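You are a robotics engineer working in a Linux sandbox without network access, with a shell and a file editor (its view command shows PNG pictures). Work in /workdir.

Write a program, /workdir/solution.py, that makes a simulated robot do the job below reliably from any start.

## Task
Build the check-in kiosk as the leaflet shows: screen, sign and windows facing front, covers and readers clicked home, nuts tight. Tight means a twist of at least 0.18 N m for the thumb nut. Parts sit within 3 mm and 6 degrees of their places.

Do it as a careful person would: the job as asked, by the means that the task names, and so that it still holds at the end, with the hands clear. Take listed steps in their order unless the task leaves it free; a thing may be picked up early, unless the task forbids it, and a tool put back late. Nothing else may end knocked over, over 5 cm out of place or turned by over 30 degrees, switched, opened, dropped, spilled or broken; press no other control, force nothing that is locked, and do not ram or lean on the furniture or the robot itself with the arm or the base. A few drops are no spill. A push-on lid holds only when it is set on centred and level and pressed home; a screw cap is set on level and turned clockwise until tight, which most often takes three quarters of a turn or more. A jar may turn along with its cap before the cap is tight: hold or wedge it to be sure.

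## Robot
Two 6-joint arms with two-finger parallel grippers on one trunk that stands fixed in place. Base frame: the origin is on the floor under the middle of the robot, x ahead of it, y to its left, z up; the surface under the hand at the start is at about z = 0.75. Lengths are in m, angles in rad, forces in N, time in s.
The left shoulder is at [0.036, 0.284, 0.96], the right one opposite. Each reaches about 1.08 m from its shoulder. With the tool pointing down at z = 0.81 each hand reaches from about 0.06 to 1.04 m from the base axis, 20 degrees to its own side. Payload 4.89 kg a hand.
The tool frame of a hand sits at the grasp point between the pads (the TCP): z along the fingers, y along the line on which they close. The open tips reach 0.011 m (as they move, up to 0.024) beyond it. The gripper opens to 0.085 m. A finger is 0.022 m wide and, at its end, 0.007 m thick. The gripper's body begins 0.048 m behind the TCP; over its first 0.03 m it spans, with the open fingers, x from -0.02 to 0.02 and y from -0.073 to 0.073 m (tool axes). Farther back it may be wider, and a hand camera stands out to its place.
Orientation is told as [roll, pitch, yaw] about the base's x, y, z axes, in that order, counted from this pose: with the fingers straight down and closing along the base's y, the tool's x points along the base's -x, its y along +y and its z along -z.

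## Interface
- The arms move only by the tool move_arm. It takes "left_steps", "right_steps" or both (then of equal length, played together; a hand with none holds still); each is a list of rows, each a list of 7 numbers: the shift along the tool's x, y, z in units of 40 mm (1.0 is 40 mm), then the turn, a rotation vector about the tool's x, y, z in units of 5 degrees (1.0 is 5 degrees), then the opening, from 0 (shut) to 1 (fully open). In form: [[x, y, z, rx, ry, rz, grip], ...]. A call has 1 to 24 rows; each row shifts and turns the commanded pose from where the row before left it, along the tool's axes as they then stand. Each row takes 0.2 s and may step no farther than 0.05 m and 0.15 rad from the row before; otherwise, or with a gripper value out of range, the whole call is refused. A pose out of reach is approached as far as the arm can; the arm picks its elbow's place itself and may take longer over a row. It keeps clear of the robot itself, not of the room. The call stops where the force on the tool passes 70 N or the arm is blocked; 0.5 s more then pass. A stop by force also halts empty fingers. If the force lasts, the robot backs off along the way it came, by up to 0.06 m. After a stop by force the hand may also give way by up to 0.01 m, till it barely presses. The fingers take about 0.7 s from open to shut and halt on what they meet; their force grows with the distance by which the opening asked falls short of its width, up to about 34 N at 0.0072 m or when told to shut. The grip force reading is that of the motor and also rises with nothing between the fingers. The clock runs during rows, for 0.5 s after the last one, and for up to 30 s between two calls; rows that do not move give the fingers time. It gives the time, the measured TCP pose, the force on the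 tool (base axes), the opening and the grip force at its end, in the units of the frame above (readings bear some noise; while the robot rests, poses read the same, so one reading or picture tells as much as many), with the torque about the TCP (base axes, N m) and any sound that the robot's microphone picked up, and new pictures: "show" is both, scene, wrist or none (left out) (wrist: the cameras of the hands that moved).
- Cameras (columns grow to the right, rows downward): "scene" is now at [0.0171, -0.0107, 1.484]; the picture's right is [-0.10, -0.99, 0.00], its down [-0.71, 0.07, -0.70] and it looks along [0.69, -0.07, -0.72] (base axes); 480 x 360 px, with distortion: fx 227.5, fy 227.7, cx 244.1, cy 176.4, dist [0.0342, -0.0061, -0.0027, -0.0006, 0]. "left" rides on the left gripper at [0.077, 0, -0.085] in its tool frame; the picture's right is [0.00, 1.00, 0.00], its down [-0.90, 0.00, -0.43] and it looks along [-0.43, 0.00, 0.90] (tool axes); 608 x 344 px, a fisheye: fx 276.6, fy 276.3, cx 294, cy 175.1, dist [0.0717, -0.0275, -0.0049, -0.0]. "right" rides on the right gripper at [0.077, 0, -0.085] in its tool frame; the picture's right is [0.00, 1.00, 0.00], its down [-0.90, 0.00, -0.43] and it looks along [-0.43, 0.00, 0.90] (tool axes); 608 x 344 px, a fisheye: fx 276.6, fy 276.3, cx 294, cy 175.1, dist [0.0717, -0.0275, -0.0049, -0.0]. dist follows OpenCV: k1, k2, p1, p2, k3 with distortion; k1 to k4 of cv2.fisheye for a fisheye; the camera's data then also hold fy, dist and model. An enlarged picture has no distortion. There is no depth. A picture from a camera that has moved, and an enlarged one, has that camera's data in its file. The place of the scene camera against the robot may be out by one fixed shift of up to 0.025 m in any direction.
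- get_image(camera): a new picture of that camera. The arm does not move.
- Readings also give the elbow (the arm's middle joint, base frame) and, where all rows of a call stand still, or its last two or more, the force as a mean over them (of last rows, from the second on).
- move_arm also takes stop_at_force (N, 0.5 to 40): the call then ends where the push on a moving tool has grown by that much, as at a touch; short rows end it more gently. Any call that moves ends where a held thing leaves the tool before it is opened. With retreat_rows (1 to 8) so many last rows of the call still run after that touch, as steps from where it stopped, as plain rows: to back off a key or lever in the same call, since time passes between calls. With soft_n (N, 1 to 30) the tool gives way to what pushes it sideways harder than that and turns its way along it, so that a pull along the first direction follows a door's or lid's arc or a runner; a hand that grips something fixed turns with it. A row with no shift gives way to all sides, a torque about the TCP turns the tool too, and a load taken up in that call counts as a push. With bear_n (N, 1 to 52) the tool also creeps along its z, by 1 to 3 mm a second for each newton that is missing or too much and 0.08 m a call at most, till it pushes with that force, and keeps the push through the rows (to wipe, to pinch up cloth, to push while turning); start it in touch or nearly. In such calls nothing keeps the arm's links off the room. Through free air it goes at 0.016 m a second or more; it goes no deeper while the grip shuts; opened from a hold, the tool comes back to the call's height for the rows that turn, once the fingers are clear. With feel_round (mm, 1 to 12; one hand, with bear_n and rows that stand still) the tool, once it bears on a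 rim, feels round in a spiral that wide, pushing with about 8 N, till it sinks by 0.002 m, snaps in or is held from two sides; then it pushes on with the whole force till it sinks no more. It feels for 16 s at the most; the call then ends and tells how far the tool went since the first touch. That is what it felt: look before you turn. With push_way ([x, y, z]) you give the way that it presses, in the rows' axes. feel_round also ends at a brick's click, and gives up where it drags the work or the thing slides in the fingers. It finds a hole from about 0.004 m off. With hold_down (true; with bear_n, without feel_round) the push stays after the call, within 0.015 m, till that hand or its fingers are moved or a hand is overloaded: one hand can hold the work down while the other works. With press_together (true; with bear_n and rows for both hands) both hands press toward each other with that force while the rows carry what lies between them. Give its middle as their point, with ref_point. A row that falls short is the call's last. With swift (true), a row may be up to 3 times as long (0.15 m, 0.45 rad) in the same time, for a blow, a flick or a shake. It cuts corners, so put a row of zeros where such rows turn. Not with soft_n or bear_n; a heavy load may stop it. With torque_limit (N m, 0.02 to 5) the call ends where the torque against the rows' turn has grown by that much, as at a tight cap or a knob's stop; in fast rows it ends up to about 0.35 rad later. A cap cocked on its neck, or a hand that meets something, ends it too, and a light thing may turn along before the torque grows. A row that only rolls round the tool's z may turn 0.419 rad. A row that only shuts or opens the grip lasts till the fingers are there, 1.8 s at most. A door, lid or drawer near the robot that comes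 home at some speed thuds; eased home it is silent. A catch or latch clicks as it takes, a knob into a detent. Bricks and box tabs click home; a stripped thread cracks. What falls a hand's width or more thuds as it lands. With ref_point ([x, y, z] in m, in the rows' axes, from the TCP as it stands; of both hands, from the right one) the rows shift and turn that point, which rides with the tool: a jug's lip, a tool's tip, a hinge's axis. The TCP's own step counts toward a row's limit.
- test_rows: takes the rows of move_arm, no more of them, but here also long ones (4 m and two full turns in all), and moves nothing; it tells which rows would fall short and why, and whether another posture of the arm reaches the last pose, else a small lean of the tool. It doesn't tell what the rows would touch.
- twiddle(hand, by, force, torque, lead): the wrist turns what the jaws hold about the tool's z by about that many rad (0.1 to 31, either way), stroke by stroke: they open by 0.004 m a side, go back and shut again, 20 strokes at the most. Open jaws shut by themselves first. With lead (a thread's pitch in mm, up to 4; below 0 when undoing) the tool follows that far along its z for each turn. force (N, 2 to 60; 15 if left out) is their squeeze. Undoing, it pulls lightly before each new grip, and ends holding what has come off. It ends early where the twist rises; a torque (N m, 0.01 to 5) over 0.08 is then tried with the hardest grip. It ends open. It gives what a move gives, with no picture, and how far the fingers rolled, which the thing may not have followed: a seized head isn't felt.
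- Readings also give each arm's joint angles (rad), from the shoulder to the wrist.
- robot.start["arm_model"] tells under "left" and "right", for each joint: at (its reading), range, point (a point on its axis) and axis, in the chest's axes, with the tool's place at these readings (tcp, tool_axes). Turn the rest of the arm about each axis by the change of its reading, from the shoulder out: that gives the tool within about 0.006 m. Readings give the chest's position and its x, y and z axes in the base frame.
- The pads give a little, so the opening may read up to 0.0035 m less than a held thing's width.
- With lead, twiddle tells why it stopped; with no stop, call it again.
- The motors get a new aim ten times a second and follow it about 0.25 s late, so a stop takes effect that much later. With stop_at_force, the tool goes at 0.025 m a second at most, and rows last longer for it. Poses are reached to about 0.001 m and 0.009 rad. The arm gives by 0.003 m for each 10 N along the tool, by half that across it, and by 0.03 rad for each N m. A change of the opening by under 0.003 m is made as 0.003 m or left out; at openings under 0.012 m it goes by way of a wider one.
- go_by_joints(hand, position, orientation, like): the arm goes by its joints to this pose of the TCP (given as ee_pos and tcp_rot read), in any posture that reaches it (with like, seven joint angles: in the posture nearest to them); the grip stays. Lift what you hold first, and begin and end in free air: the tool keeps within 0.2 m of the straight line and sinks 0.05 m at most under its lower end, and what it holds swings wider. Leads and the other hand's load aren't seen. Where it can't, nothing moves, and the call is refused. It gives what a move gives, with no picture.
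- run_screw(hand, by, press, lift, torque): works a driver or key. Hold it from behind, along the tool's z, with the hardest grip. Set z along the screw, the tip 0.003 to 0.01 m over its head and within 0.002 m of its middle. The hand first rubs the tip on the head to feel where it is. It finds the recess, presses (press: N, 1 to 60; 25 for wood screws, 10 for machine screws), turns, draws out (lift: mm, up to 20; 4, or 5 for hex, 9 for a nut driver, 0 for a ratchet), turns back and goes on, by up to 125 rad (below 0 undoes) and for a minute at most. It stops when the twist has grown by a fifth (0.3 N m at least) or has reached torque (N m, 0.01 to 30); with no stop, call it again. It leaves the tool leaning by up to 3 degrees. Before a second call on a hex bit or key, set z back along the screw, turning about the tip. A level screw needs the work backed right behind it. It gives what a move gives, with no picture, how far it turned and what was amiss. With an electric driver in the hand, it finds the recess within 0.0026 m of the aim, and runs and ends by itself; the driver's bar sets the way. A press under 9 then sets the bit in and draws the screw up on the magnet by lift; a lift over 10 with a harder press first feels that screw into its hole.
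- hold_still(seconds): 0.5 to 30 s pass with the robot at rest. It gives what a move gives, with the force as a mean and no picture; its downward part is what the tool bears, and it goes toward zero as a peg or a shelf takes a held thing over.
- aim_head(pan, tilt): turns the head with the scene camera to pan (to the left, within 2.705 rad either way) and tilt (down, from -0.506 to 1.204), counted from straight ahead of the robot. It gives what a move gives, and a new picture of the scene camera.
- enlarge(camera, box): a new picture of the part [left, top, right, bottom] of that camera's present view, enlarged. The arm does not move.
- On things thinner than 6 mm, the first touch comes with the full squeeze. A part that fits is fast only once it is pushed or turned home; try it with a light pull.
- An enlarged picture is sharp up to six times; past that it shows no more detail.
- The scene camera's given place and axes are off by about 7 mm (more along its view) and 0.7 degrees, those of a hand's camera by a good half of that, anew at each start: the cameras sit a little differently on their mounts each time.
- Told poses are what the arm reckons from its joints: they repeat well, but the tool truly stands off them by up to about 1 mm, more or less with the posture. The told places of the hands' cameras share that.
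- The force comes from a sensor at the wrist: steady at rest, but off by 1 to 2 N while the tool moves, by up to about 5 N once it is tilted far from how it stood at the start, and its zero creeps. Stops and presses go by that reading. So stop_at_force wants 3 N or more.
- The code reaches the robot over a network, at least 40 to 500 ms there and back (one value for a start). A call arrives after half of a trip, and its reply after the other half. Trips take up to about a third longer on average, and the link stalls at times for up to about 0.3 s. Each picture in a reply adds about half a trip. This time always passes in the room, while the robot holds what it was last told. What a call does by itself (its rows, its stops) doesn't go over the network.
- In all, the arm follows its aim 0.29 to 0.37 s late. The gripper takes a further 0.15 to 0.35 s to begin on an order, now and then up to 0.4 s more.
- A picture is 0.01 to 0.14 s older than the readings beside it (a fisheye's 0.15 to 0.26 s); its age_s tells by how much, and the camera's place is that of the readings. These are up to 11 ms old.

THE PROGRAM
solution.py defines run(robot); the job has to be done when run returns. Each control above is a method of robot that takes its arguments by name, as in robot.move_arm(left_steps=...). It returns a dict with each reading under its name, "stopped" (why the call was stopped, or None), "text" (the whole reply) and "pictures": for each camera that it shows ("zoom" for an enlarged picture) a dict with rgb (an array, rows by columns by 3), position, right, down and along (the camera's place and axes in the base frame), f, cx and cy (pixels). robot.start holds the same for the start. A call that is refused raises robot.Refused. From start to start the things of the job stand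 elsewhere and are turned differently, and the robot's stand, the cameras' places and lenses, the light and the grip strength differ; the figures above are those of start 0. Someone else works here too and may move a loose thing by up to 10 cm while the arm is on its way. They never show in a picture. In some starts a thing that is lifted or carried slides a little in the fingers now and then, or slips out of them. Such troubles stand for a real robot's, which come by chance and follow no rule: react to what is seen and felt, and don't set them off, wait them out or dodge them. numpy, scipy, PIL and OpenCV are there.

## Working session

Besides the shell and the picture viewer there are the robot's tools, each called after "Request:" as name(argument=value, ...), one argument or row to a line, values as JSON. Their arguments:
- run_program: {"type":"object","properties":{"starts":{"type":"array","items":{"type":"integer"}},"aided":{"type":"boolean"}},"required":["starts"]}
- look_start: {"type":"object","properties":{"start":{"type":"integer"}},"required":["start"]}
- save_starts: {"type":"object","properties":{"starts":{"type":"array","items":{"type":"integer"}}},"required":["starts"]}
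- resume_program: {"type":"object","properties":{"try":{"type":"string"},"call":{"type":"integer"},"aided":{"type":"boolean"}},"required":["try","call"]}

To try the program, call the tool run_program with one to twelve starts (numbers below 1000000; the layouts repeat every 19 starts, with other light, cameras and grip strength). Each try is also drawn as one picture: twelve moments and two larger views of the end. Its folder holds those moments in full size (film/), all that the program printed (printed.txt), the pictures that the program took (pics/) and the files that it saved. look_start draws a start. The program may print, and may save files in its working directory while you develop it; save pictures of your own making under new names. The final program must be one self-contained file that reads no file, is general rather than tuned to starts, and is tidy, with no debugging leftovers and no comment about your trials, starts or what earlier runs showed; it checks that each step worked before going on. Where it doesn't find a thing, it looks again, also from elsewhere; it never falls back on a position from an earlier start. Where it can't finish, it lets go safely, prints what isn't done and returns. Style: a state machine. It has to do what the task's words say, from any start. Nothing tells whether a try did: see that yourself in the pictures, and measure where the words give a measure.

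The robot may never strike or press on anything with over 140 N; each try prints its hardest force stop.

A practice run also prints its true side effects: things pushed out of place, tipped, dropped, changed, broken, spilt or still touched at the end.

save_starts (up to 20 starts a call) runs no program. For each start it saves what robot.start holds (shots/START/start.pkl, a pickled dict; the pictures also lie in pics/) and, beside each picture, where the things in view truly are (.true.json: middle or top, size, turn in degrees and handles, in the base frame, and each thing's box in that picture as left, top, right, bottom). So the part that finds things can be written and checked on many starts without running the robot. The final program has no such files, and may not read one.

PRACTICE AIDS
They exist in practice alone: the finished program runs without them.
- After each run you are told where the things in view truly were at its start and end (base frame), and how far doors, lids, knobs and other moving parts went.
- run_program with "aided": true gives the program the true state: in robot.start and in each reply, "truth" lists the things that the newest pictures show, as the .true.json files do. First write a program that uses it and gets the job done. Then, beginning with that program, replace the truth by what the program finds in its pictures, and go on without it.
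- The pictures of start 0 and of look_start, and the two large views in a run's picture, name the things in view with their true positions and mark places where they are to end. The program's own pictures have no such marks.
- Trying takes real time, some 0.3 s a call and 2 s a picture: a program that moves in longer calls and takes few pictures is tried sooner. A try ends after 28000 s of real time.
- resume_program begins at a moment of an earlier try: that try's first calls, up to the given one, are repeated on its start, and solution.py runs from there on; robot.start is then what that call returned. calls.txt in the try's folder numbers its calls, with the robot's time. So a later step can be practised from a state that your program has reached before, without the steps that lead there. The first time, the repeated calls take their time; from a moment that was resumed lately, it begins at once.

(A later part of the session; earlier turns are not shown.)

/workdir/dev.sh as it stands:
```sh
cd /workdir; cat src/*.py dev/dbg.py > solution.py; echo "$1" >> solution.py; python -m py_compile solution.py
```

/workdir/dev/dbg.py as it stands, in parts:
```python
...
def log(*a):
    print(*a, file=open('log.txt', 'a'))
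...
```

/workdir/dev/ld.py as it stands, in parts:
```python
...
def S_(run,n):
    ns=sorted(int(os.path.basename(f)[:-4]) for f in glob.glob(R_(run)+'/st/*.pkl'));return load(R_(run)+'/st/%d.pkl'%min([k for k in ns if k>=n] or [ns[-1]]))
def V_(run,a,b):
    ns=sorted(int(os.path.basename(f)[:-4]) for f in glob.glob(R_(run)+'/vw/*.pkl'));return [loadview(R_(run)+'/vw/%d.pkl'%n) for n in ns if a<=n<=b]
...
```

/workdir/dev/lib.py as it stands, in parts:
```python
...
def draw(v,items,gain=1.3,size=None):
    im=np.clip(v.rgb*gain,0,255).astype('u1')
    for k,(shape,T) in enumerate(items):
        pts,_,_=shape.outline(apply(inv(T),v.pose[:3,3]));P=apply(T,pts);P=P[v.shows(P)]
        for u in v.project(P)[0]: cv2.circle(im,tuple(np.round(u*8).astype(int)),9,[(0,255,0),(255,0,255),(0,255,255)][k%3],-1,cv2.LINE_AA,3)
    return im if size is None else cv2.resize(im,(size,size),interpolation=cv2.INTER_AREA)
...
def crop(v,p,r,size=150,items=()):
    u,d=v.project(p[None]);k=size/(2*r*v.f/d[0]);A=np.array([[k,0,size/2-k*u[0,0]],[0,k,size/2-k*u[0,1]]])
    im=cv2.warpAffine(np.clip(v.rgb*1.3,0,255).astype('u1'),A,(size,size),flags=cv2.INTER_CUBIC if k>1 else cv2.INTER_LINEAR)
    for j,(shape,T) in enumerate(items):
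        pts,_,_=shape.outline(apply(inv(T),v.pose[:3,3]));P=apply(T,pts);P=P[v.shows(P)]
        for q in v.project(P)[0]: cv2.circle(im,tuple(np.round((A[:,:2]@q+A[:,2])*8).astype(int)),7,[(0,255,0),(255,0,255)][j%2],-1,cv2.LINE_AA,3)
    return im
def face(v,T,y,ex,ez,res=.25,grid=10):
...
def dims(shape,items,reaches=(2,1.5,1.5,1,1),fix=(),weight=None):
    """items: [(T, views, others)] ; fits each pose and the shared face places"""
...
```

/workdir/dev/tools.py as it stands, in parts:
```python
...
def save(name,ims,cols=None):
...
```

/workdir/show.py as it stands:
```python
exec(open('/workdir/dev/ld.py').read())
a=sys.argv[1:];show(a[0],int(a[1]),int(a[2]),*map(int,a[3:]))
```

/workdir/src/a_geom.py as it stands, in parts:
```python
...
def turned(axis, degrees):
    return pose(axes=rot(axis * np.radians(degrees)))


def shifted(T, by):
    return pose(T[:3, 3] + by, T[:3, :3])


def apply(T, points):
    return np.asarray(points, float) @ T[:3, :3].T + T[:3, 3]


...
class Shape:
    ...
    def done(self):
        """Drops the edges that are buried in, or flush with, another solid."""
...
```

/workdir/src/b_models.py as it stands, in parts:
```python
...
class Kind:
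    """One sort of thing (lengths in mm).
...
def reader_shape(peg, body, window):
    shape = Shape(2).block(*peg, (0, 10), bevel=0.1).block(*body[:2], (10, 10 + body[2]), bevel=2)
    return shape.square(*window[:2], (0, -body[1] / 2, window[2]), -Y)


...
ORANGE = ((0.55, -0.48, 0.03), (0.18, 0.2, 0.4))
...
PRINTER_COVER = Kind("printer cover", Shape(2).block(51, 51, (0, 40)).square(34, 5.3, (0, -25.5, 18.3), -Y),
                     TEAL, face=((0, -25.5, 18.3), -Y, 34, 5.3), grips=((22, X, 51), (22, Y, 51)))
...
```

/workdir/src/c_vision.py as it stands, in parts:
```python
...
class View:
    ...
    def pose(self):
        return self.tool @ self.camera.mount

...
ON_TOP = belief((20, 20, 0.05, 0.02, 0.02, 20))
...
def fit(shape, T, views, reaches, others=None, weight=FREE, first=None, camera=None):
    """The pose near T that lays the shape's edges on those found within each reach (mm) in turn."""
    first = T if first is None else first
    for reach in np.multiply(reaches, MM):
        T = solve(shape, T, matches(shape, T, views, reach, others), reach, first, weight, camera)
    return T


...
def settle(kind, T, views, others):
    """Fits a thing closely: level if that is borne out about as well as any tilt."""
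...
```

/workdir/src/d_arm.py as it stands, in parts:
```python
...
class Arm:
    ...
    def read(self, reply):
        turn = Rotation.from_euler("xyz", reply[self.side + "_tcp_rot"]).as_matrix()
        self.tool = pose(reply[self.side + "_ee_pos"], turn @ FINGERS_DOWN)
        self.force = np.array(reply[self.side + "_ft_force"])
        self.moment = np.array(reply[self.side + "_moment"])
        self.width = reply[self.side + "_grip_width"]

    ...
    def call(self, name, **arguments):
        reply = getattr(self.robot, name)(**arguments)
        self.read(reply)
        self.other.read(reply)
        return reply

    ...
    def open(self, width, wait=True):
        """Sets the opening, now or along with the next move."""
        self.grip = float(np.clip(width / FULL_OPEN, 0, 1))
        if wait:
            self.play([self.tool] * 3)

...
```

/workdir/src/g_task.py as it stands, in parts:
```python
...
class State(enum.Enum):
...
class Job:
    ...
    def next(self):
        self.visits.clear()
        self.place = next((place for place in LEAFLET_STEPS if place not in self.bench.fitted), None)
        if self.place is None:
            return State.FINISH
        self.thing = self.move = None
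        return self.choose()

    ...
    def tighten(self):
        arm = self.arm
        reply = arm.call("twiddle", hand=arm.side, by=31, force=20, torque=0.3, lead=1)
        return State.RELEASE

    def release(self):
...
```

```bash
cd /workdir && cat runs/011*/log.txt | cut -c1-200; grep -A30 "twiddle" runs/011*/texts.txt | grep -v -E "^(left|right|chest|head)_?" | head -20 | cut -c1-400
```

```text
252 NEXT ==== sill t=0 real=0 cpu=0
252 LOOK [-0.3  0.5 -1.3] [ 0.1  1.  -0. ]
256 PLAN left cost 1.6 w 20 tilt 7 7 final True
256 APPROACH [-0.1  0.   0.1] [ 0.  -0.  -0.1]
259 GRASP 
263 CARRY 
265 ALIGN  held [0.3 0.3 0.2] [ 0.  -0.  -0.1] base [-0.7 -0.1  0.7] [-0.   0.1  0.1]
    #271 move  h=118.9 F=[ 0.2  0.6 -0.2] M=[-0.1  -0.01  0.03] w=19.9  
    #272 move stop_at_force=8 h=46.5 F=[ 0.5  0.4 -0.5] M=[-0.08 -0.01  0.06] w=19.9  
    #273 move stop_at_force=8 h=-1.2 F=[-0.2  0.1  0.8] M=[-0.14 -0.05  0.09] w=19.9  
    #274 move bear_n=8 h=-1.8 F=[-2.4  2.2  8.8] M=[-0.35  0.05  0.08] w=19.9  
270 INSERT 
274 RELEASE 
276 CHECK 
277 NEXT ==== tablet t=592 real=32 cpu=2
277 LOOK [-1.2  0.2 -0.3] [ 0.2  1.  -0. ]
283 PLAN left cost 0.2 w 9 tilt 0 0 final True
283 APPROACH [ 0.3 -0.1 -0.2] [-0. -0. -0.]
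286 GRASP 
290 CARRY 
291 ALIGN  held [ 0.3  0.3 -0.1] [ 0.1 -0.4  0. ] base [ 0.6 -0.3 -0.2] [-0.  -0.1 -0.1]
    #297 move  h=102.6 F=[ 0.   0.1 -2.5] M=[-0.04 -0.03  0.01] w=9.0  
    #298 move stop_at_force=8 h=30.9 F=[-0.2  0.2 -2.3] M=[-0.05 -0.07  0.01] w=9.0  
    #299 move stop_at_force=8 h=-1.8 F=[-0.2  0.4 -0.1] M=[-0.23 -0.01 -0.03] w=9.0  
    #300 move bear_n=8 h=-1.9 F=[0.2 1.1 5.2] M=[-0.25 -0.05 -0.01] w=9.0  
296 INSERT 
300 RELEASE 
302 CHECK 
303 NEXT ==== rail t=656 real=67 cpu=5
303 LOOK [-0.6 -0.2 -0.5] [ 0.1  0.5 -0.1]
307 PLAN left cost 1.0 w 24 tilt 0 0 final True
307 APPROACH [-0.2  0.1  0.6] [ 0. -0.  0.]
310 GRASP 
314 CARRY 
316 ALIGN  held [0.1 0.4 0.4] [-0.  -0.2  0.2] base [ 0.   0.4 -0. ] [-0.  -0.1 -0. ]
    #322 move  h=18.6 F=[-0.5  0.3 -0.7] M=[-0.07 -0.06  0.03] w=24.2  
    #323 move stop_at_force=8 h=0.4 F=[-0.3  0.1  3.9] M=[0.08 0.02 0.06] w=24.2  
    #324 move bear_n=10 h=0.4 F=[-1.2  0.9 10.8] M=[-0.13  0.15  0.03] w=24.2  
321 INSERT 
324 RELEASE 
326 CHECK 
327 NEXT ==== thumb nut t=712 real=96 cpu=8
327 LOOK [-0.4  0.  -1.3] [ 2.6  2.2 -5.1]
332 PLAN left cost 0.6 w 27 tilt 0 0 final True
332 LOOK [ 0.6 -1.  -0.9] [-0.  -0.  45.6]
337 PLAN left cost 0.6 w 27 tilt 0 0 final True
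337 APPROACH [0.1 0.  0.1] [-0.  -0.   9.8]
340 GRASP 
344 CARRY 
346 ALIGN  held [-0.5  0.3 -0.4] [ 0. -0. -0.] base [-0.  -0.8 -0.3] [-0.  0. -0.]
    #352 move  h=6.7 F=[-0.4  0.3 -0.1] M=[-0.04 -0.06  0.02] w=26.1  
351 INSERT 
    #353 twid by=31 h=5.4 F=[0.  0.2 0.1] M=[-0.04  0.01  0.01] w=39.4  
352 TIGHTEN 
353 RELEASE 
355 CHECK 
#353 twiddle {'hand': 'left', 'by': 31, 'force': 20, 'torque': 0.3, 'lead': 1}
t: 838.7
fingers rolled: 18.5
strokes: 7
#354 move_arm {'left_steps': 3}
t: 840.7
```

```bash
cd /workdir && grep -A28 "^#353 twiddle" runs/011*/texts.txt | grep -v -E "^(right|chest|head)" | cut -c1-400; python - <<'EOF'
exec(open('dev/ld.py').read())
for n in (277,303,327,350,356):
    v=V_(11,n,n+3)[0];print(n,[(t['name'],t['centre'],t['size'],t['foot_top_z'],t['yaw'],t['tilt']) for t in v.truth if t['name'] in('tablet sill','check-in tablet','frame rail','thumb nut','card reader','ticket scanner','printer cover') and n in(350,356)])
EOF
python show.py 11 340 356 500 4
```

```text
#353 twiddle {'hand': 'left', 'by': 31, 'force': 20, 'torque': 0.3, 'lead': 1}
t: 838.7
left_ee_pos: [0.7105, 0.1609, 0.96]
left_tcp_rot: [-0.012, -0.002, -2.868]
left_ft_force: [0.0, 0.2, 0.1]
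left_mean force: [-0.01, 0.05, 0.08]
left_moment: [-0.04, 0.01, 0.01]
left_grip_width: 0.0394
left_grasp_force: 0.0
left_joint angles: [0.19, 0.536, 0.0, 1.353, 1.881, 1.581, -2.677]
left_elbow: [0.272, 0.372, 1.325]
fingers rolled: 18.5
strokes: 7
#354 move_arm {'left_steps': 3}
t: 840.7
left_ee_pos: [0.7105, 0.1609, 0.96]
left_tcp_rot: [-0.012, -0.002, -2.868]
277 []
303 []
327 []
350 [('tablet sill', [0.702, 0.069, 0.8], [0.172, 0.02, 0.016], [0.792, 0.808], 85.0, 0), ('check-in tablet', [0.702, 0.069, 0.86], [0.172, 0.009, 0.105], [0.808, 0.913], -95.0, 0), ('frame rail', [0.702, 0.069, 0.924], [0.216, 0.024, 0.021], [0.914, 0.935], 86.0, 0), ('thumb nut', [0.709, 0.161, 0.951], [0.028, 0.028, 0.015], [0.943, 0.959], -71.0, 0), ('thumb nut', [0.543, -0.302, 0.766], [0.028, 0.028, 0.015], [0.759, 0.774], -90.0, 0), ('printer cover', [0.689, -0.262, 0.779], [0.051, 0.051, 0.04], [0.759, 0.799], -90.0, 0), ('card reader', [0.689, -0.18, 0.784], [0.044, 0.024, 0.046], [0.76, 0.807], -90.0, 0), ('ticket scanner', [0.799, -0.369, 0.773], [0.03, 0.028, 0.053], [0.759, 0.787], 6.0, 90)]
356 [('tablet sill', [0.702, 0.069, 0.8], [0.172, 0.02, 0.016], [0.792, 0.808], 85.0, 0), ('check-in tablet', [0.702, 0.069, 0.86], [0.172, 0.009, 0.105], [0.808, 0.913], -95.0, 0), ('frame rail', [0.702, 0.069, 0.924], [0.216, 0.024, 0.021], [0.914, 0.935], 86.0, 0), ('thumb nut', [0.71, 0.161, 0.937], [0.028, 0.028, 0.015], [0.929, 0.944], -50.0, 0), ('thumb nut', [0.543, -0.302, 0.766], [0.028, 0.028, 0.015], [0.759, 0.774], -90.0, 0), ('printer cover', [0.689, -0.262, 0.779], [0.051, 0.051, 0.04], [0.759, 0.799], -90.0, 0), ('card reader', [0.689, -0.18, 0.784], [0.044, 0.024, 0.046], [0.76, 0.807], -90.0, 0), ('ticket scanner', [0.799, -0.369, 0.773], [0.03, 0.028, 0.053], [0.759, 0.787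], 6.0, 90)]
```

View /workdir/v/a.png

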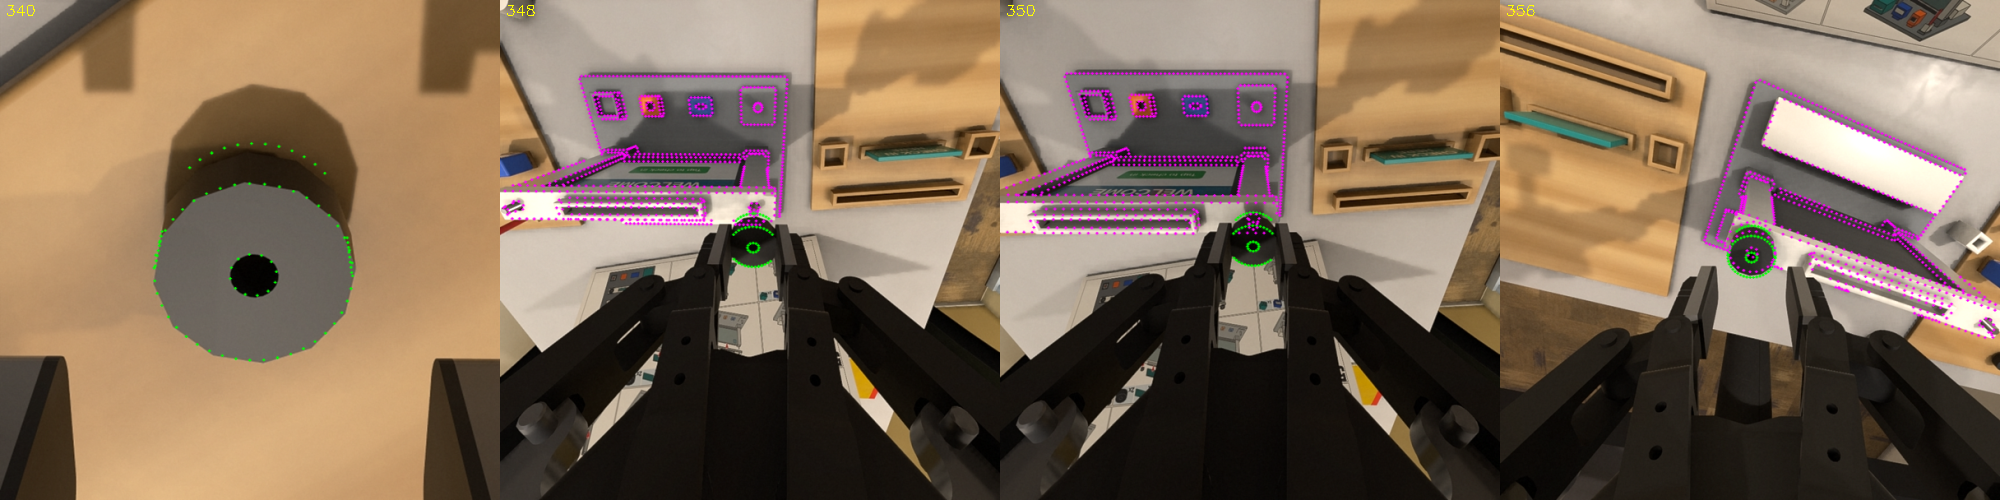

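```bash
cd /workdir && python - <<'EOF'
p='src/g_task.py';s=open(p).read()
s=s.replace('''        reply = arm.call("twiddle", hand=arm.side, by=31, force=20, torque=0.3, lead=1)
        return State.RELEASE
''','''        for _ in range(4):
            reply = arm.call("twiddle", hand=arm.side, by=31, force=20, torque=0.28, lead=1)
            log({k: v for k, v in reply.items() if not k.startswith(("left", "right", "text", "truth", "chest", "pic"))})
            if reply["stopped"] or reply["fingers rolled"] < 15:
                break
        return State.RELEASE
''')
open(p,'w').write(s)
EOF
./dev.sh 'RESUME=("011_start1",352);UNTIL=18'
```

```text
(no output)
```

Request:
resume_program(
  try="011_start1",
  call=352,
  aided=true,
)

```text
start 1: the program ran to its end; ended at 2036 s after 394 calls; force stops 0; side effects: kiosk printer is still touched; picture: runs/012_start1/film.png
truly, at the start (base frame, m): kiosk base middle [0.702, 0.069, 0.772], turned -95.0 degrees; ballast block middle [0.523, -0.026, 0.765], turned 16.0 degrees; ballast block middle [0.632, -0.41, 0.769], turned 46.0 degrees; power pack middle [0.478, -0.299, 0.765], turned 73.0 degrees; frame post middle [0.715, 0.458, 0.845], turned -90.0 degrees; frame post middle [0.715, 0.266, 0.845], turned -90.0 degrees; tablet sill middle [0.6, 0.362, 0.767], turned -90.0 degrees; check-in tablet middle [0.78, 0.362, 0.811], turned -90.0 degrees; frame rail middle [0.653, 0.362, 0.769], turned -90.0 degrees; header sign middle [0.715, 0.362, 0.782], turned -90.0 degrees; label roll middle [0.51, -0.101, 0.764], turned -46.0 degrees; stylus holder middle [0.72, -0.113, 0.77], turned -18.0 degrees; stylus middle [0.767, -0.187, 0.806], turned -90.0 degrees; ballast cover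 middle [0.535, 0.362, 0.777], turned -90.0 degrees; thumb nut middle [0.543, -0.222, 0.766], turned -90.0 degrees; thumb nut middle [0.543, -0.302, 0.766], turned -90.0 degrees
truly, at the end (base frame, m): kiosk base middle [0.702, 0.069, 0.772], turned -95.0 degrees; frame post middle [0.695, -0.022, 0.85], turned 85.0 degrees; frame post middle [0.71, 0.161, 0.85], turned -95.0 degrees; tablet sill middle [0.702, 0.069, 0.8], turned 85.0 degrees; check-in tablet middle [0.702, 0.069, 0.86], turned -94.0 degrees; frame rail middle [0.703, 0.069, 0.924], turned 86.0 degrees; header sign middle [0.702, 0.07, 0.949], turned -95.0 degrees; label roll middle [0.643, 0.168, 0.783], turned -62.0 degrees; stylus holder middle [0.628, -0.025, 0.784], turned -94.0 degrees; ballast cover middle [0.77, 0.064, 0.782], turned 85.0 degrees; thumb nut middle [0.71, 0.161, 0.933], turned -164.0 degrees; printer cover middle [0.641, 0.168, 0.82], turned 85.0 degrees; card reader middle [0.638, 0.097, 0.788], turned -95.0 degrees; ticket scanner middle [0.633, 0.033, 0.791], turned -94.0 degrees; check-in kiosk parts board middle [0.655, 0.362, 0.764], turned -90.0 degrees; check-in kiosk leaflet middle [0.974, 0.054, 0.883], turned -84.0 degrees
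Not done: printer cover, stylus
END t=2035 real=794 cpu=96
```

```bash
cd /workdir && cat runs/012*/log.txt | cut -c1-260
```

```text
    #353 twid by=31 h=3.5 F=[ 0.   0.2 -0.1] M=[-0.04  0.01  0.01] w=39.4  
{'stopped': None, 't': 839.9, 'head pan, tilt': [0.0, 0.85], 'fingers rolled': 18.5, 'strokes': 7}
    #354 twid by=31 h=1.3 F=[-0.2  0.1 -0.2] M=[-0.02 -0.02  0.01] w=39.4  
{'stopped': None, 't': 903.4, 'head pan, tilt': [0.0, 0.85], 'fingers rolled': 15.708, 'strokes': 6}
    #355 twid by=31 h=1.2 F=[ 0.  -0.2 -0.1] M=[ 0.01  0.01 -0.01] w=39.4 the twist at the wrist rose to the torque asked for 
{'stopped': 'the twist at the wrist rose to the torque asked for', 't': 940.9, 'head pan, tilt': [0.0, 0.85], 'fingers rolled': 4.992, 'strokes': 4}
352 TIGHTEN 
355 RELEASE 
357 CHECK 
358 NEXT ==== thumb nut t=945 real=99 cpu=0
358 LOOK [ 0.4 -0.6 -1.2] [  0.7  -0.8 -25.4]
363 PLAN right cost 0.6 w 27 tilt 0 0 final True
363 APPROACH [ 0.  -0.1  0.1] [-0.   0.  -6.2]
366 GRASP 
370 CARRY 
371 ALIGN  held [-0.4 -0.2 -0.2] [ 0.   0.1 -0. ] base [-1.   2.   2.1] [0.1 0.1 0.2]
    #377 move  h=7.5 F=[-0.1  0.   0.3] M=[0.   0.   0.02] w=28.1  
376 INSERT 
    #378 twid by=31 h=5.5 F=[-0.3 -0.2  0.3] M=[ 0.04 -0.04  0.01] w=42.1  
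{'stopped': None, 't': 1056.3, 'head pan, tilt': [0.0, 0.85], 'fingers rolled': 18.326, 'strokes': 7}
    #379 twid by=31 h=4.2 F=[-0.2 -0.5  0.8] M=[ 0.08 -0.02  0.02] w=41.7  
{'stopped': None, 't': 1120.7, 'head pan, tilt': [0.0, 0.85], 'fingers rolled': 15.708, 'strokes': 6}
    #380 twid by=31 h=3.8 F=[-0.5 -0.1  0.2] M=[ 0.02 -0.06  0.02] w=42.1 the twist at the wrist rose to the torque asked for 
{'stopped': 'the twist at the wrist rose to the torque asked for', 't': 1167.8, 'head pan, tilt': [0.0, 0.85], 'fingers rolled': 6.685, 'strokes': 5}
377 TIGHTEN 
380 RELEASE 
382 CHECK 
383 NEXT ==== sign t=1172 real=215 cpu=2
383 LOOK [-0.5  0.4 -1.2] [-0.1  1.  -0.2]
390 PLAN left cost 0.3 w 6 tilt 0 0 final True
390 APPROACH [-0.1 -0.   0.1] [-0.  -0.  -0.1]
393 GRASP 
397 CARRY 
398 ALIGN  held [ 0.   0.5 -0. ] [ 0.  -0.   0.1] base [ 0.7 -1.1 -1.5] [ 0.   0.1 -0.1]
    #404 move  h=6.1 F=[1.6 0.3 0.2] M=[-0.08  0.01  0.07] w=5.9  
    #405 move stop_at_force=8 h=-0.2 F=[0.3 0.  2.9] M=[-0.19 -0.02  0.03] w=5.9  
    #406 move bear_n=10 h=-0.3 F=[1.  0.3 9.1] M=[-0.16 -0.03  0.02] w=5.9  
403 INSERT 
406 RELEASE 
408 CHECK 
409 NEXT ==== stylus holder t=1231 real=247 cpu=4
409 LOOK [-2.7  1.  -2.3] [2.4 6.3 1.7]
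414 PLAN right cost 0.5 w 22 tilt 7 7 final True
414 APPROACH [-0.  0.  0.] [-0.   0.  -0.4]
417 GRASP 
421 CARRY 
422 ALIGN  held [-0.1 -0.1 -0.1] [ 0.   0.3 -0. ] base [-0.6  0.8  0.8] [ 0.2 -0.1 -0.1]
    #428 move  h=10.0 F=[-1.2 -0.3  6.9] M=[-0.07 -0.02  0.02] w=21.8  
    #429 move bear_n=8,feel_round=3 h=-0.1 F=[-0.1 -0.9  2. ] M=[ 0.15 -0.02  0.04] w=21.8 stopped in row 2 (right hand): it sank and bears again, or i 
    #430 move stop_at_force=8 h=-0.1 F=[-0.5 -1.   3.2] M=[ 0.12 -0.04  0.04] w=21.8  
    #431 move bear_n=10 h=-0.2 F=[-1.8 -2.2  9.7] M=[0.16 0.01 0.03] w=21.8  
427 INSERT 
431 RELEASE 
433 CHECK 
434 NEXT ==== label roll t=1292 real=287 cpu=8
434 LOOK [-0.5  0.4 -1.9] [ 0.2  0.7 -7.9]
438 PLAN right cost 0.5 w 38 tilt 7 7 final True
438 APPROACH [ 0.  -0.1  0. ] [0.  0.  0.4]
441 GRASP 
445 CARRY 
446 ALIGN  held [ 0.7 -0.2 -0. ] [ 0.   0.2 -0. ] base [-0.8 -0.4 -0.7] [-0. -0.  0.]
    #452 move  h=23.1 F=[ 0.  -0.2 -0.2] M=[0.02 0.01 0.04] w=36.7  
    #453 move stop_at_force=8 h=0.5 F=[-0.8 -1.   5.1] M=[ 0.07 -0.01  0.04] w=36.7  
    #454 move bear_n=5 h=0.5 F=[-0.8 -1.   4.7] M=[ 0.09 -0.04  0.05] w=36.7  
451 INSERT 
454 RELEASE 
456 CHECK 
457 NEXT ==== orange reader t=1340 real=315 cpu=10
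457 LOOK [ 0.1 -0.3  0.1] [-9.2 90.  -1.9]
466 PLAN right cost 2.8 w 28 tilt 45 45 final False
466 APPROACH [0. 0. 0.] [-0.  -0.   0.1]
469 GRASP 
473 CARRY 
    #476 move  h=6.1 F=[0.5 0.4 1.1] M=[ 0.01 -0.11  0.06] w=30.0  
    #477 move stop_at_force=3 h=0.6 F=[0. 1. 2.] M=[-0.05 -0.15  0.12] w=30.0 stopped in row 11 (right hand): TOUCH's line, as far along a 
    #478 move  h=0.6 F=[0.3 1.1 1.9] M=[-0.05 -0.15  0.12] w=39.8  
    #479 move  h=nan F=[0.8 0.7 0.7] M=[0.   0.02 0.07] w=40.2  
474 LAY_DOWN 
479 LOOK [-2.7 -0.9  8.5] [ 0.  -0.4 -0.5]
483 PLAN right cost 0.4 w 28 tilt 7 7 final True
483 APPROACH [ 0.4  0.3 -3.9] [-0.   0.   0.6]
486 GRASP 
490 CARRY 
491 ALIGN  held [ 0.1 -0.   0.2] [-0.  -0.3  0. ] base [0.8 0.7 0.5] [ 0.1 -0.1  0.2]
    #497 move  h=12.9 F=[-9.1 -3.  13.5] M=[-0.05  0.2  -0.01] w=30.0  
    #498 move bear_n=8,feel_round=3 h=5.1 F=[-0.9 -0.5  0.6] M=[ 0.02 -0.01  0.01] w=30.0 stopped in row 2 (right hand): it sank and bears again, or i 
    #499 move stop_at_force=8 h=5.0 F=[-0.1 -1.1  2.5] M=[0.12 0.03 0.04] w=30.0 stopped in row 4 (right hand): TOUCH's line, as far along as 
    #500 move bear_n=34 h=3.3 F=[-10.   -4.7  32.5] M=[-0.35  0.1  -0.02] w=30.0  snap
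496 INSERT 
500 RELEASE 
502 CHECK 
503 NEXT ==== blue reader t=1457 real=385 cpu=25
503 LOOK [ 0.1 -0.6 -1.8] [-0.4  1.   0.4]
507 PLAN right cost 0.5 w 44 tilt 7 7 final True
507 APPROACH [ 0.3  0.2 -0.5] [-0.   0.  -0.3]
510 GRASP 
514 CARRY 
516 ALIGN  held [-0.1 -0.2 -0.3] [-0.1  0.   0.2] base [-0.2 -0.8 -0.4] [-0.  -0.1 -0. ]
    #522 move  h=7.3 F=[-0.3 -0.4 -0.3] M=[ 0.07 -0.02  0.03] w=44.1  
    #523 move stop_at_force=8 h=0.7 F=[-0.6 -0.5  2.7] M=[ 0.04 -0.04  0.03] w=44.1  
    #524 move bear_n=34 h=-1.8 F=[-4.8 -6.2 32.2] M=[-0.19 -0.03  0.05] w=44.1  snap
521 INSERT 
524 RELEASE 
526 CHECK 
527 NEXT ==== printer cover t=1510 real=416 cpu=31
527 LOOK [-0.2 -0.5 -0. ] [ -0.2 179.9  -0.4]
547 PLAN right cost 3.0 w 51 tilt 30 60 final False
547 APPROACH [-0.1  0.   0. ] [-0.  0.  0.]
550 GRASP 
554 CARRY 
    #557 move  h=6.3 F=[ 1.3  1.3 -1.4] M=[0.07 0.22 0.21] w=51.1  
    #558 move stop_at_force=3 h=0.5 F=[1.8 0.8 0. ] M=[0.04 0.17 0.21] w=51.1 stopped in row 9 (right hand): TOUCH's line, as far along as 
    #559 move  h=0.5 F=[ 1.7  0.8 -0.3] M=[0.05 0.17 0.21] w=62.8  
    #560 move  h=nan F=[ 1.1  1.  -1.1] M=[0.09 0.21 0.16] w=62.8  
555 LAY_DOWN 
560 LOOK [-0.5  0.6 -0. ] [   0.3   -0.  -179.6]
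572 PLAN right cost 0.3 w 51 tilt 0 0 final False
572 APPROACH [-0.   0.   0.1] [-0.  0. -0.]
575 GRASP 
579 CARRY 
    #583 move  h=6.6 F=[-0.8 -0.6  0.5] M=[ 0.1  -0.08  0.02] w=51.1  
    #584 move stop_at_force=3 h=0.8 F=[-0.1 -1.2  1.2] M=[0.21 0.01 0.03] w=51.1 stopped in row 10 (right hand): TOUCH's line, as far along a 
    #585 move  h=0.8 F=[-0.1 -1.4  0.7] M=[0.23 0.01 0.03] w=62.8  
    #586 move  h=nan F=[-0.1 -0.6 -0.1] M=[ 0.11 -0.01  0.  ] w=62.8  
581 LAY_DOWN 
586 LOOK [ 0.1  0.5 -1. ] [-63.2  63.9  -0.2]
598 PLAN right cost 2.6 w 51 tilt 44 45 final False
598 APPROACH [-0.2  0.   0.5] [ 0.   0.  -0.1]
601 GRASP 
605 CARRY 
    #608 move  h=6.1 F=[0.2 1.  1.4] M=[-0.03 -0.14  0.13] w=50.7  
    #609 move stop_at_force=3 h=0.7 F=[-0.1  0.7  1.7] M=[-0.01 -0.2   0.11] w=50.7 stopped in row 11 (right hand): TOUCH's line, as far along a 
    #610 move  h=0.7 F=[0.  0.6 1.8] M=[ 0.01 -0.16  0.09] w=62.8  
    #611 move  h=nan F=[0.6 0.  0.6] M=[0.07 0.01 0.  ] w=62.8  
606 LAY_DOWN 
611 LOOK [-0.2  0.3 -0.3] [  0.1 179.9   0.1]
631 PLAN right cost 2.6 w 51 tilt 44 45 final False
631 APPROACH [ 0.1  0.  -0.2] [ 0. -0. -0.]
634 GRASP 
638 CARRY 
    #641 move  h=6.4 F=[-1.3 -0.6 -2.2] M=[ 0.04 -0.27  0.08] w=50.7  
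    #642 move stop_at_force=3 h=0.5 F=[-0.2  0.  -1.2] M=[ 0.02 -0.15  0.03] w=50.7 stopped in row 11 (right hand): TOUCH's line, as far along a 
    #643 move  h=0.5 F=[-0.6 -0.2 -1.7] M=[ 0.01 -0.18  0.05] w=62.8  
    #644 move  h=nan F=[-0.5 -0.9 -2.3] M=[ 0.05 -0.25  0.1 ] w=62.8  
639 LAY_DOWN 
644 LOOK [-0.2  0.4 -0.4] [180.   -0.6   0.4]
656 PLAN right cost 2.7 w 51 tilt 44 45 final False
656 APPROACH [ 0.1 -0.  -0.1] [ 0.  0. -0.]
659 GRASP 
663 CARRY 
    #666 move  h=6.1 F=[-1.1 -0.2  2.1] M=[ 0.28 -0.1   0.17] w=50.7  
    #667 move stop_at_force=3 h=0.8 F=[-1.8 -0.7  2.6] M=[ 0.29 -0.17  0.25] w=50.7 stopped in row 10 (right hand): TOUCH's line, as far along a 
    #668 move  h=0.7 F=[-1.8 -0.7  2.5] M=[ 0.32 -0.17  0.24] w=62.8  
    #669 move  h=nan F=[-1.4 -0.2  1.7] M=[ 0.2  -0.13  0.17] w=62.8  
664 LAY_DOWN 
669 LOOK [ 0.4  0.1 -0.6] [-0.1  0.1 89.9]
689 PLAN right cost 1.5 w 51 tilt 22 22 final True
689 APPROACH [-0.  -0.   0.1] [-0.  0. -0.]
692 GRASP 
696 CARRY 
698 ALIGN  held [-0.1 -0.3  0.1] [-0.   0.3  0.1] base [-0.4  0.1 -0.4] [-0.2  0.   0.1]
    #704 move  h=33.3 F=[ 0.8 -1.2  3.9] M=[ 0.02 -0.18  0.07] w=50.7  
    #705 move bear_n=8,feel_round=3 h=33.3 F=[-2.8 -2.8  6.9] M=[ 0.12 -0.08  0.08] w=50.7  
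    #706 move  h=37.2 F=[-0.1 -1.2 -1.6] M=[ 0.15 -0.06  0.08] w=50.7  
703 INSERT 
706 ALIGN  held [ 0.  -0.   0.1] [ 0.   0.2 -0.1] base [-0.2 -0.6 -0.6] [-0.2  0.1 -0.1]
    #712 move  h=34.0 F=[-2.8 -1.7  7.9] M=[0.09 0.02 0.07] w=50.7  
    #713 move bear_n=8,feel_round=3 h=33.8 F=[-3.8 -1.7  6.3] M=[ 0.11 -0.15  0.08] w=50.7  
    #714 move  h=37.6 F=[-0.7 -1.3 -0.8] M=[ 0.16 -0.08  0.09] w=50.7  
711 INSERT 
714 ALIGN  held [ 0.1 -0.1 -0. ] [-0.   0.1  0. ] base [-0.1  0.1 -0. ] [-0.1  0.1 -0. ]
    #720 move  h=34.0 F=[-1.8 -3.1  8. ] M=[ 0.18 -0.23  0.09] w=50.7  
    #721 move bear_n=8,feel_round=3 h=34.1 F=[ 0.7 -3.   6.5] M=[ 0.1  -0.24  0.06] w=50.7  
    #722 move  h=37.4 F=[-0.4 -0.9 -0.6] M=[ 0.12 -0.03  0.07] w=50.7  
719 INSERT 
722 ALIGN  held [0.1 0.  0. ] [ 0.   0.3 -0. ] base [-0.1 -0.1  0.3] [ 0.1  0.1 -0.1]
    #728 move  h=33.7 F=[-0.5 -0.8  6.9] M=[ 0.28 -0.12  0.14] w=50.7  
    #729 move bear_n=8,feel_round=3 h=33.6 F=[ 1.2 -2.9  6.7] M=[ 0.17 -0.35  0.07] w=50.7  
    #730 move  h=37.5 F=[-0.2 -0.9 -1.4] M=[ 0.12 -0.04  0.06] w=50.7  
727 INSERT 
730 ALIGN  held [0.1 0.  0. ] [-0.   0.2 -0. ] base [-0.1  0.  -0.2] [ 0.1  0.1 -0.1]
    #736 move  h=33.6 F=[-1.3 -2.3  6.2] M=[ 0.07 -0.16  0.05] w=50.7  
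    #737 move bear_n=8,feel_round=3 h=33.3 F=[ 0.8 -3.9  6.6] M=[ 0.15 -0.3   0.09] w=50.7  
    #738 move  h=37.0 F=[-0.3 -0.5 -1.5] M=[ 0.07 -0.07  0.05] w=50.7  
735 INSERT 
738 ALIGN  held [0.2 0.  0. ] [-0.   0.2 -0. ] base [-0.   0.2 -0.3] [0.1 0.  0. ]
    #744 move  h=33.8 F=[-1.5 -1.5  6.3] M=[-0.02 -0.23  0.03] w=50.7  
    #745 move bear_n=8,feel_round=3 h=33.7 F=[ 1.2 -3.5  8.7] M=[-0.04 -0.33  0.03] w=50.7  
    #746 move  h=37.2 F=[ 0.  -0.8 -0.9] M=[0.11 0.01 0.05] w=50.7  
743 INSERT 
746 ALIGN 
746 GIVE_UP 
```

```bash
cd /workdir && python show.py 12 527 547 300 5 0 2 && cp v/a.png v/b.png && python show.py 12 457 496 330 5 0 2
```

```text
(no output)
```

View /workdir/v/b.png

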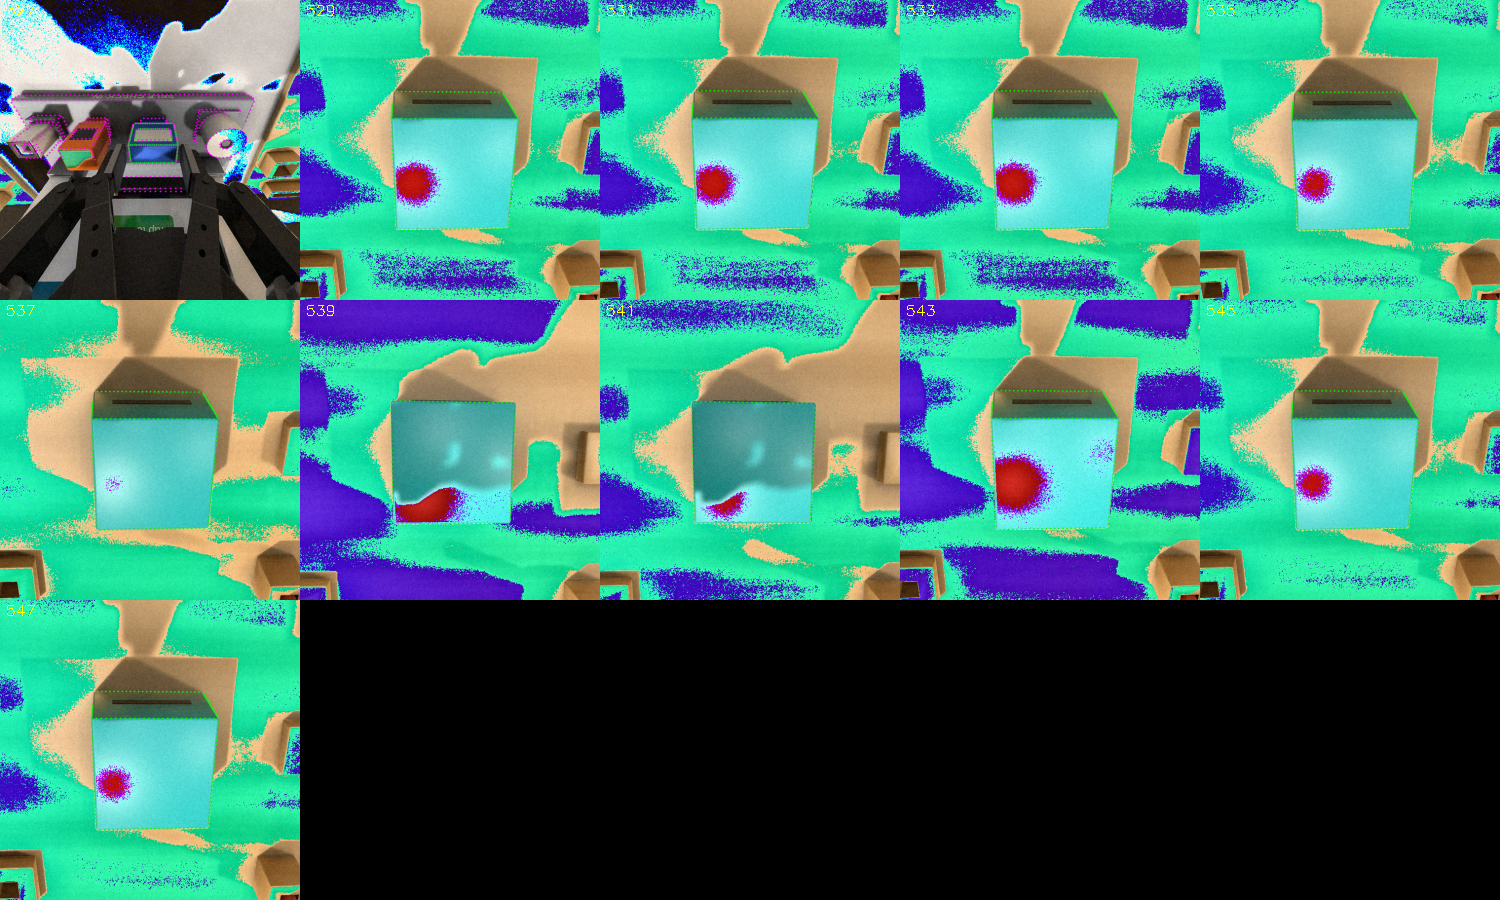

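View /workdir/v/a.png

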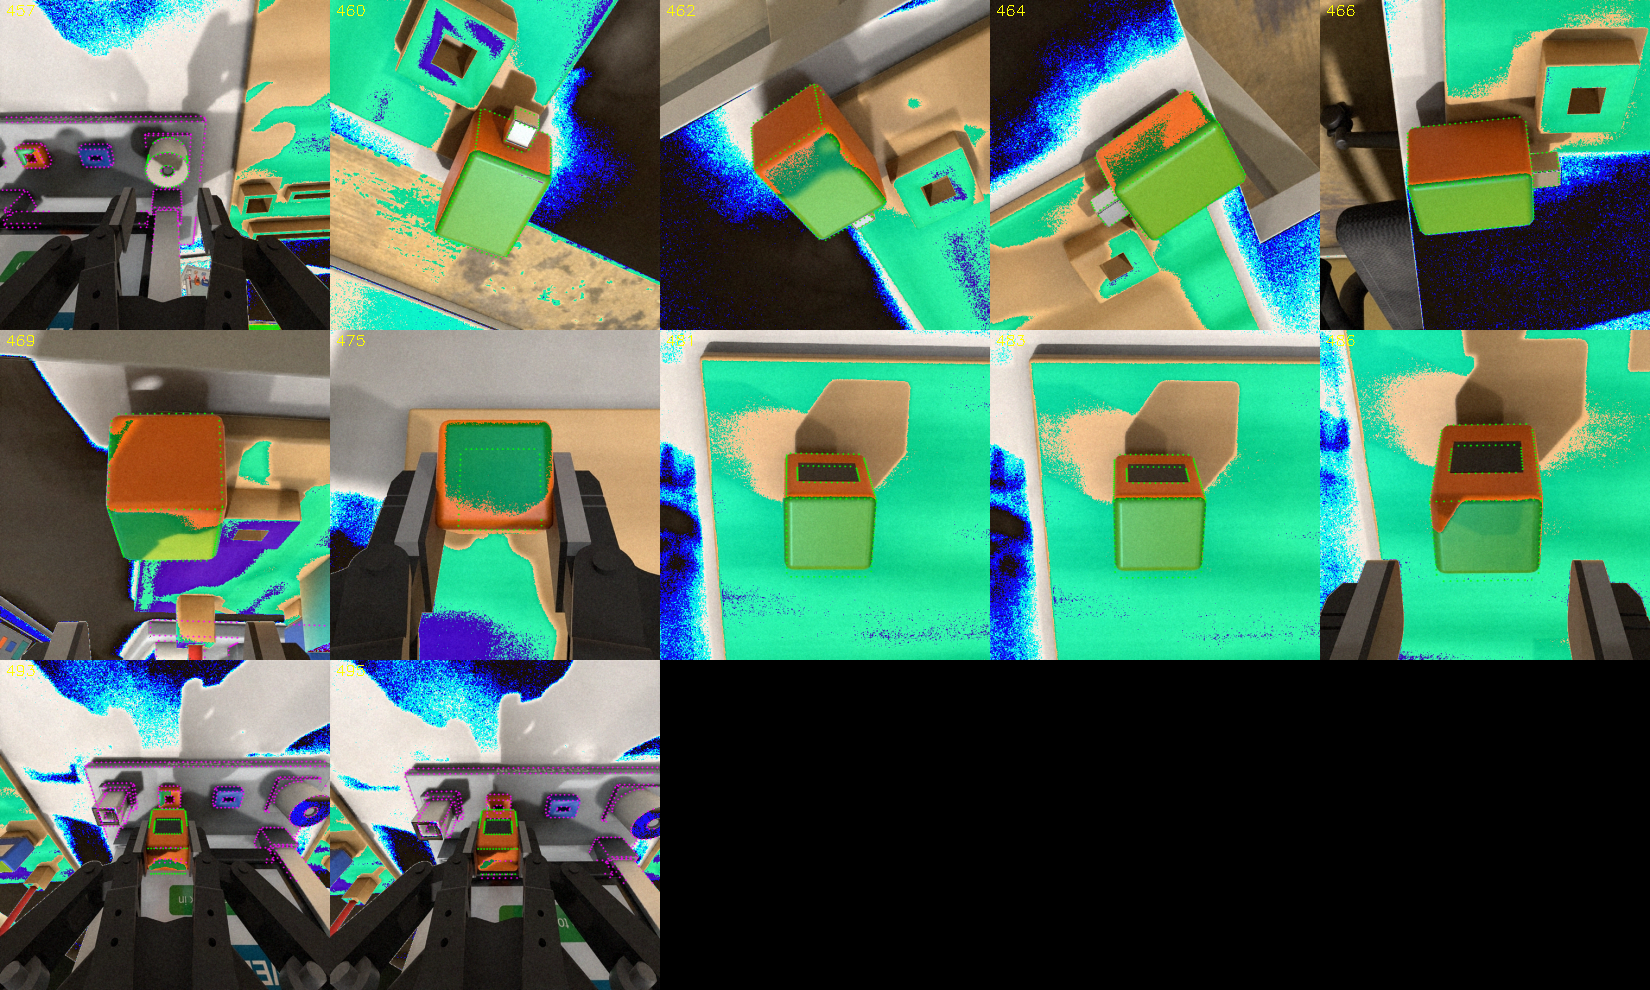

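```bash
cd /workdir && sed -i 's/im=np.clip(v.rgb\*gain,0,255)/im=np.clip(v.rgb*float(gain),0,255)/' dev/lib.py && cat > dev/x.py <<'EOF'
exec(open('/workdir/dev/ld.py').read())
sh=reader_shape((8.6,8.6),(30,28,42),(21,17,32)).done()
K=Kind('o',sh,ORANGE,face=((0,-14,32),-Y,20,15))
job,_=S_(12,469);T1=job.thing.pose;V1=V_(12,458,469);job,_=S_(12,479);T2=job.thing.pose;V2=V_(12,480,486)
job,_=S_(12,527);T3=job.bench.base@pose((.042,-.066,.015));V3=V_(12,503,503)+V_(12,527,527)
T1=settle(K,T1,V1,None);T2=fit(sh,shifted(T2,(T2[2,3]-.759)*-Z),V2,(3,2,1.5),weight=ON_TOP)
print(T1[:3,3],T2[:3,3])
Ts=dims(sh,[(T1,V1,None),(T2,V2,None)],fix=[(1,'b','x',15.0),(1,'b','x',-15.0),(1,'b','z',52.0)])
ims=[crop(v,apply(Ts[0],sh.mid),.04,400,[(sh,Ts[0])]) for v in V1[:4]]+[crop(v,apply(Ts[1],sh.mid),.04,400,[(sh,Ts[1])]) for v in V2[-1:]]
ims.append(face(V2[-1],Ts[1],-14,(-25,25),(0,60),.15,5))
job,_=S_(12,547);T=job.thing.pose;T=T if T[2,2]>0 else T@pose(PRINTER_COVER.shape.mid)@turned(Y,180)@pose(-PRINTER_COVER.shape.mid);V=V_(12,547,550)
ims.append(face(V[-1],T,-25.5,(-30,30),(-5,50),.15,5))
job,_=S_(12,510);ims.append(face(V_(12,510,510)[0],job.thing.pose,-12,(-30,30),(-5,55),.15,5))
save('a',ims,4)
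for t in V2[0].truth:
    if t['name']=='ticket scanner':print(t)
EOF
python dev/x.py
```

```text
[ 0.8  -0.34  0.77] [ 0.55 -0.34  0.76]
   0 b x -4.3>-3.76 | x 4.3>4.30 | y -4.3>-4.30 | y 4.3>4.62 | z -0>-0.31 | z 10>9.83
   1 b x -15>-15.00 | x 15>15.00 | y -14>-13.75 | y 14>13.89 | z 10>10.33 | z 52>52.00
   1 m x -10.5>-10.25 | x 10.5>9.86 | y -14>-14.46 | z 23.5>24.04 | z 40.5>41.93
{'name': 'ticket scanner', 'centre': [0.549, -0.337, 0.785], 'size': [0.03, 0.028, 0.053], 'yaw': -90.0, 'tilt': 0, 'foot_top_z': [0.759, 0.811]}
```

View /workdir/v/a.png

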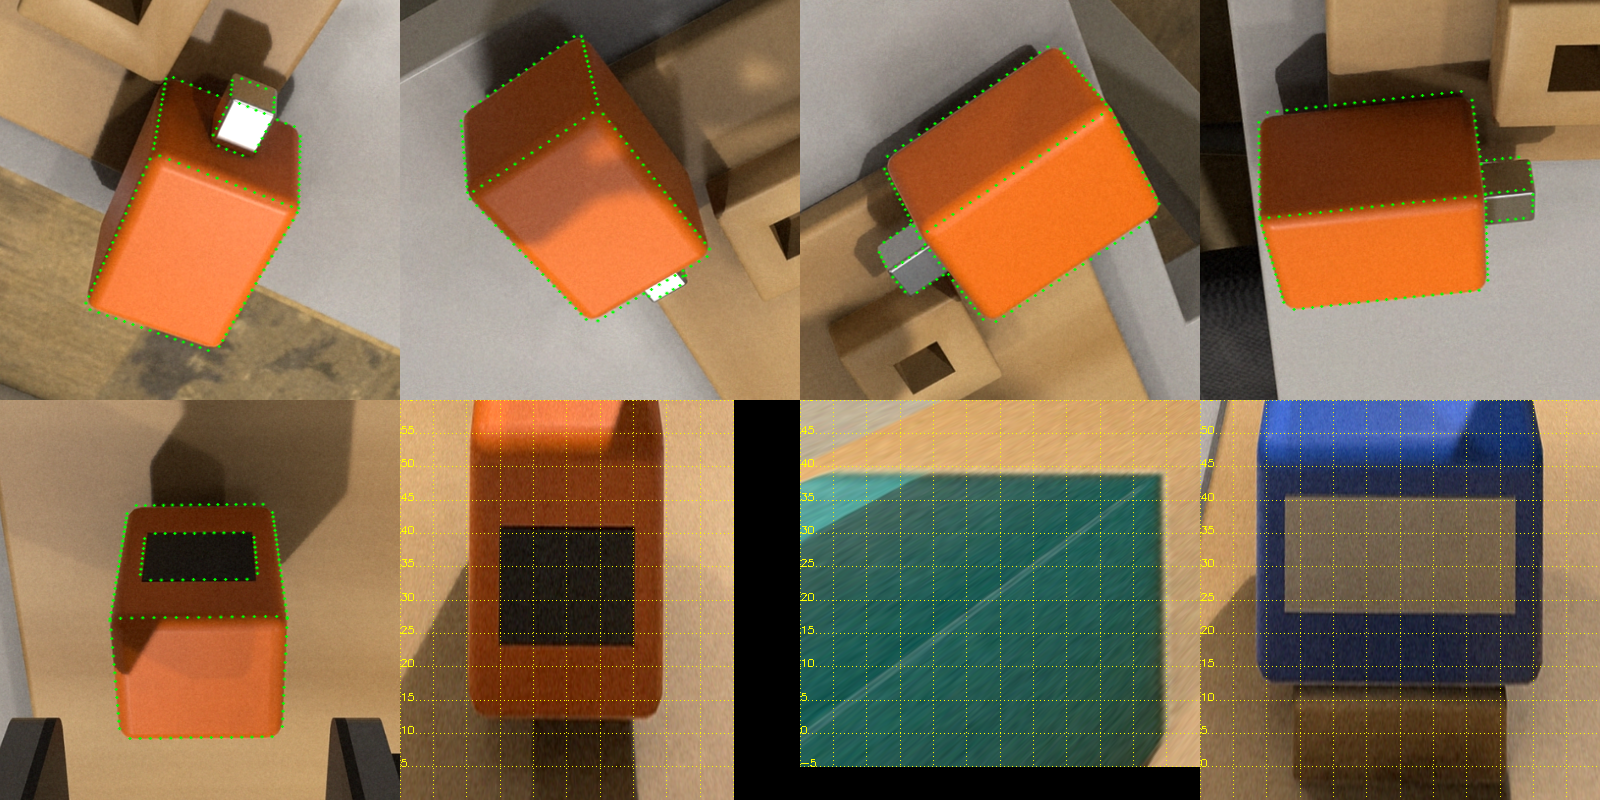

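```bash
cd /workdir && cat > dev/x.py <<'EOF'
exec(open('/workdir/dev/ld.py').read())
ims=[]
for n in (537,562,575,588,601,613,634,646,659,671,692):
    v=V_(12,n,n+1)[0];job,_=S_(12,n);ims.append(crop(v,job.thing.middle,.045,280))
job,_=S_(12,527);job.next();V=V_(12,528,547);T=settle(PRINTER_COVER,job.thing.pose,V[:1]+V[5:6]+V_(12,550,550),None);print(T[:3,3],T[2,:3])
ims.append(cv2.resize(face(V[0],T,-25.5,(-30,30),(-5,45),.15,5),None,fx=.7,fy=.7))
save('a',ims,6)
EOF
python dev/x.py
```

```text
[ 0.69 -0.26  0.76] [0. 0. 1.]
```

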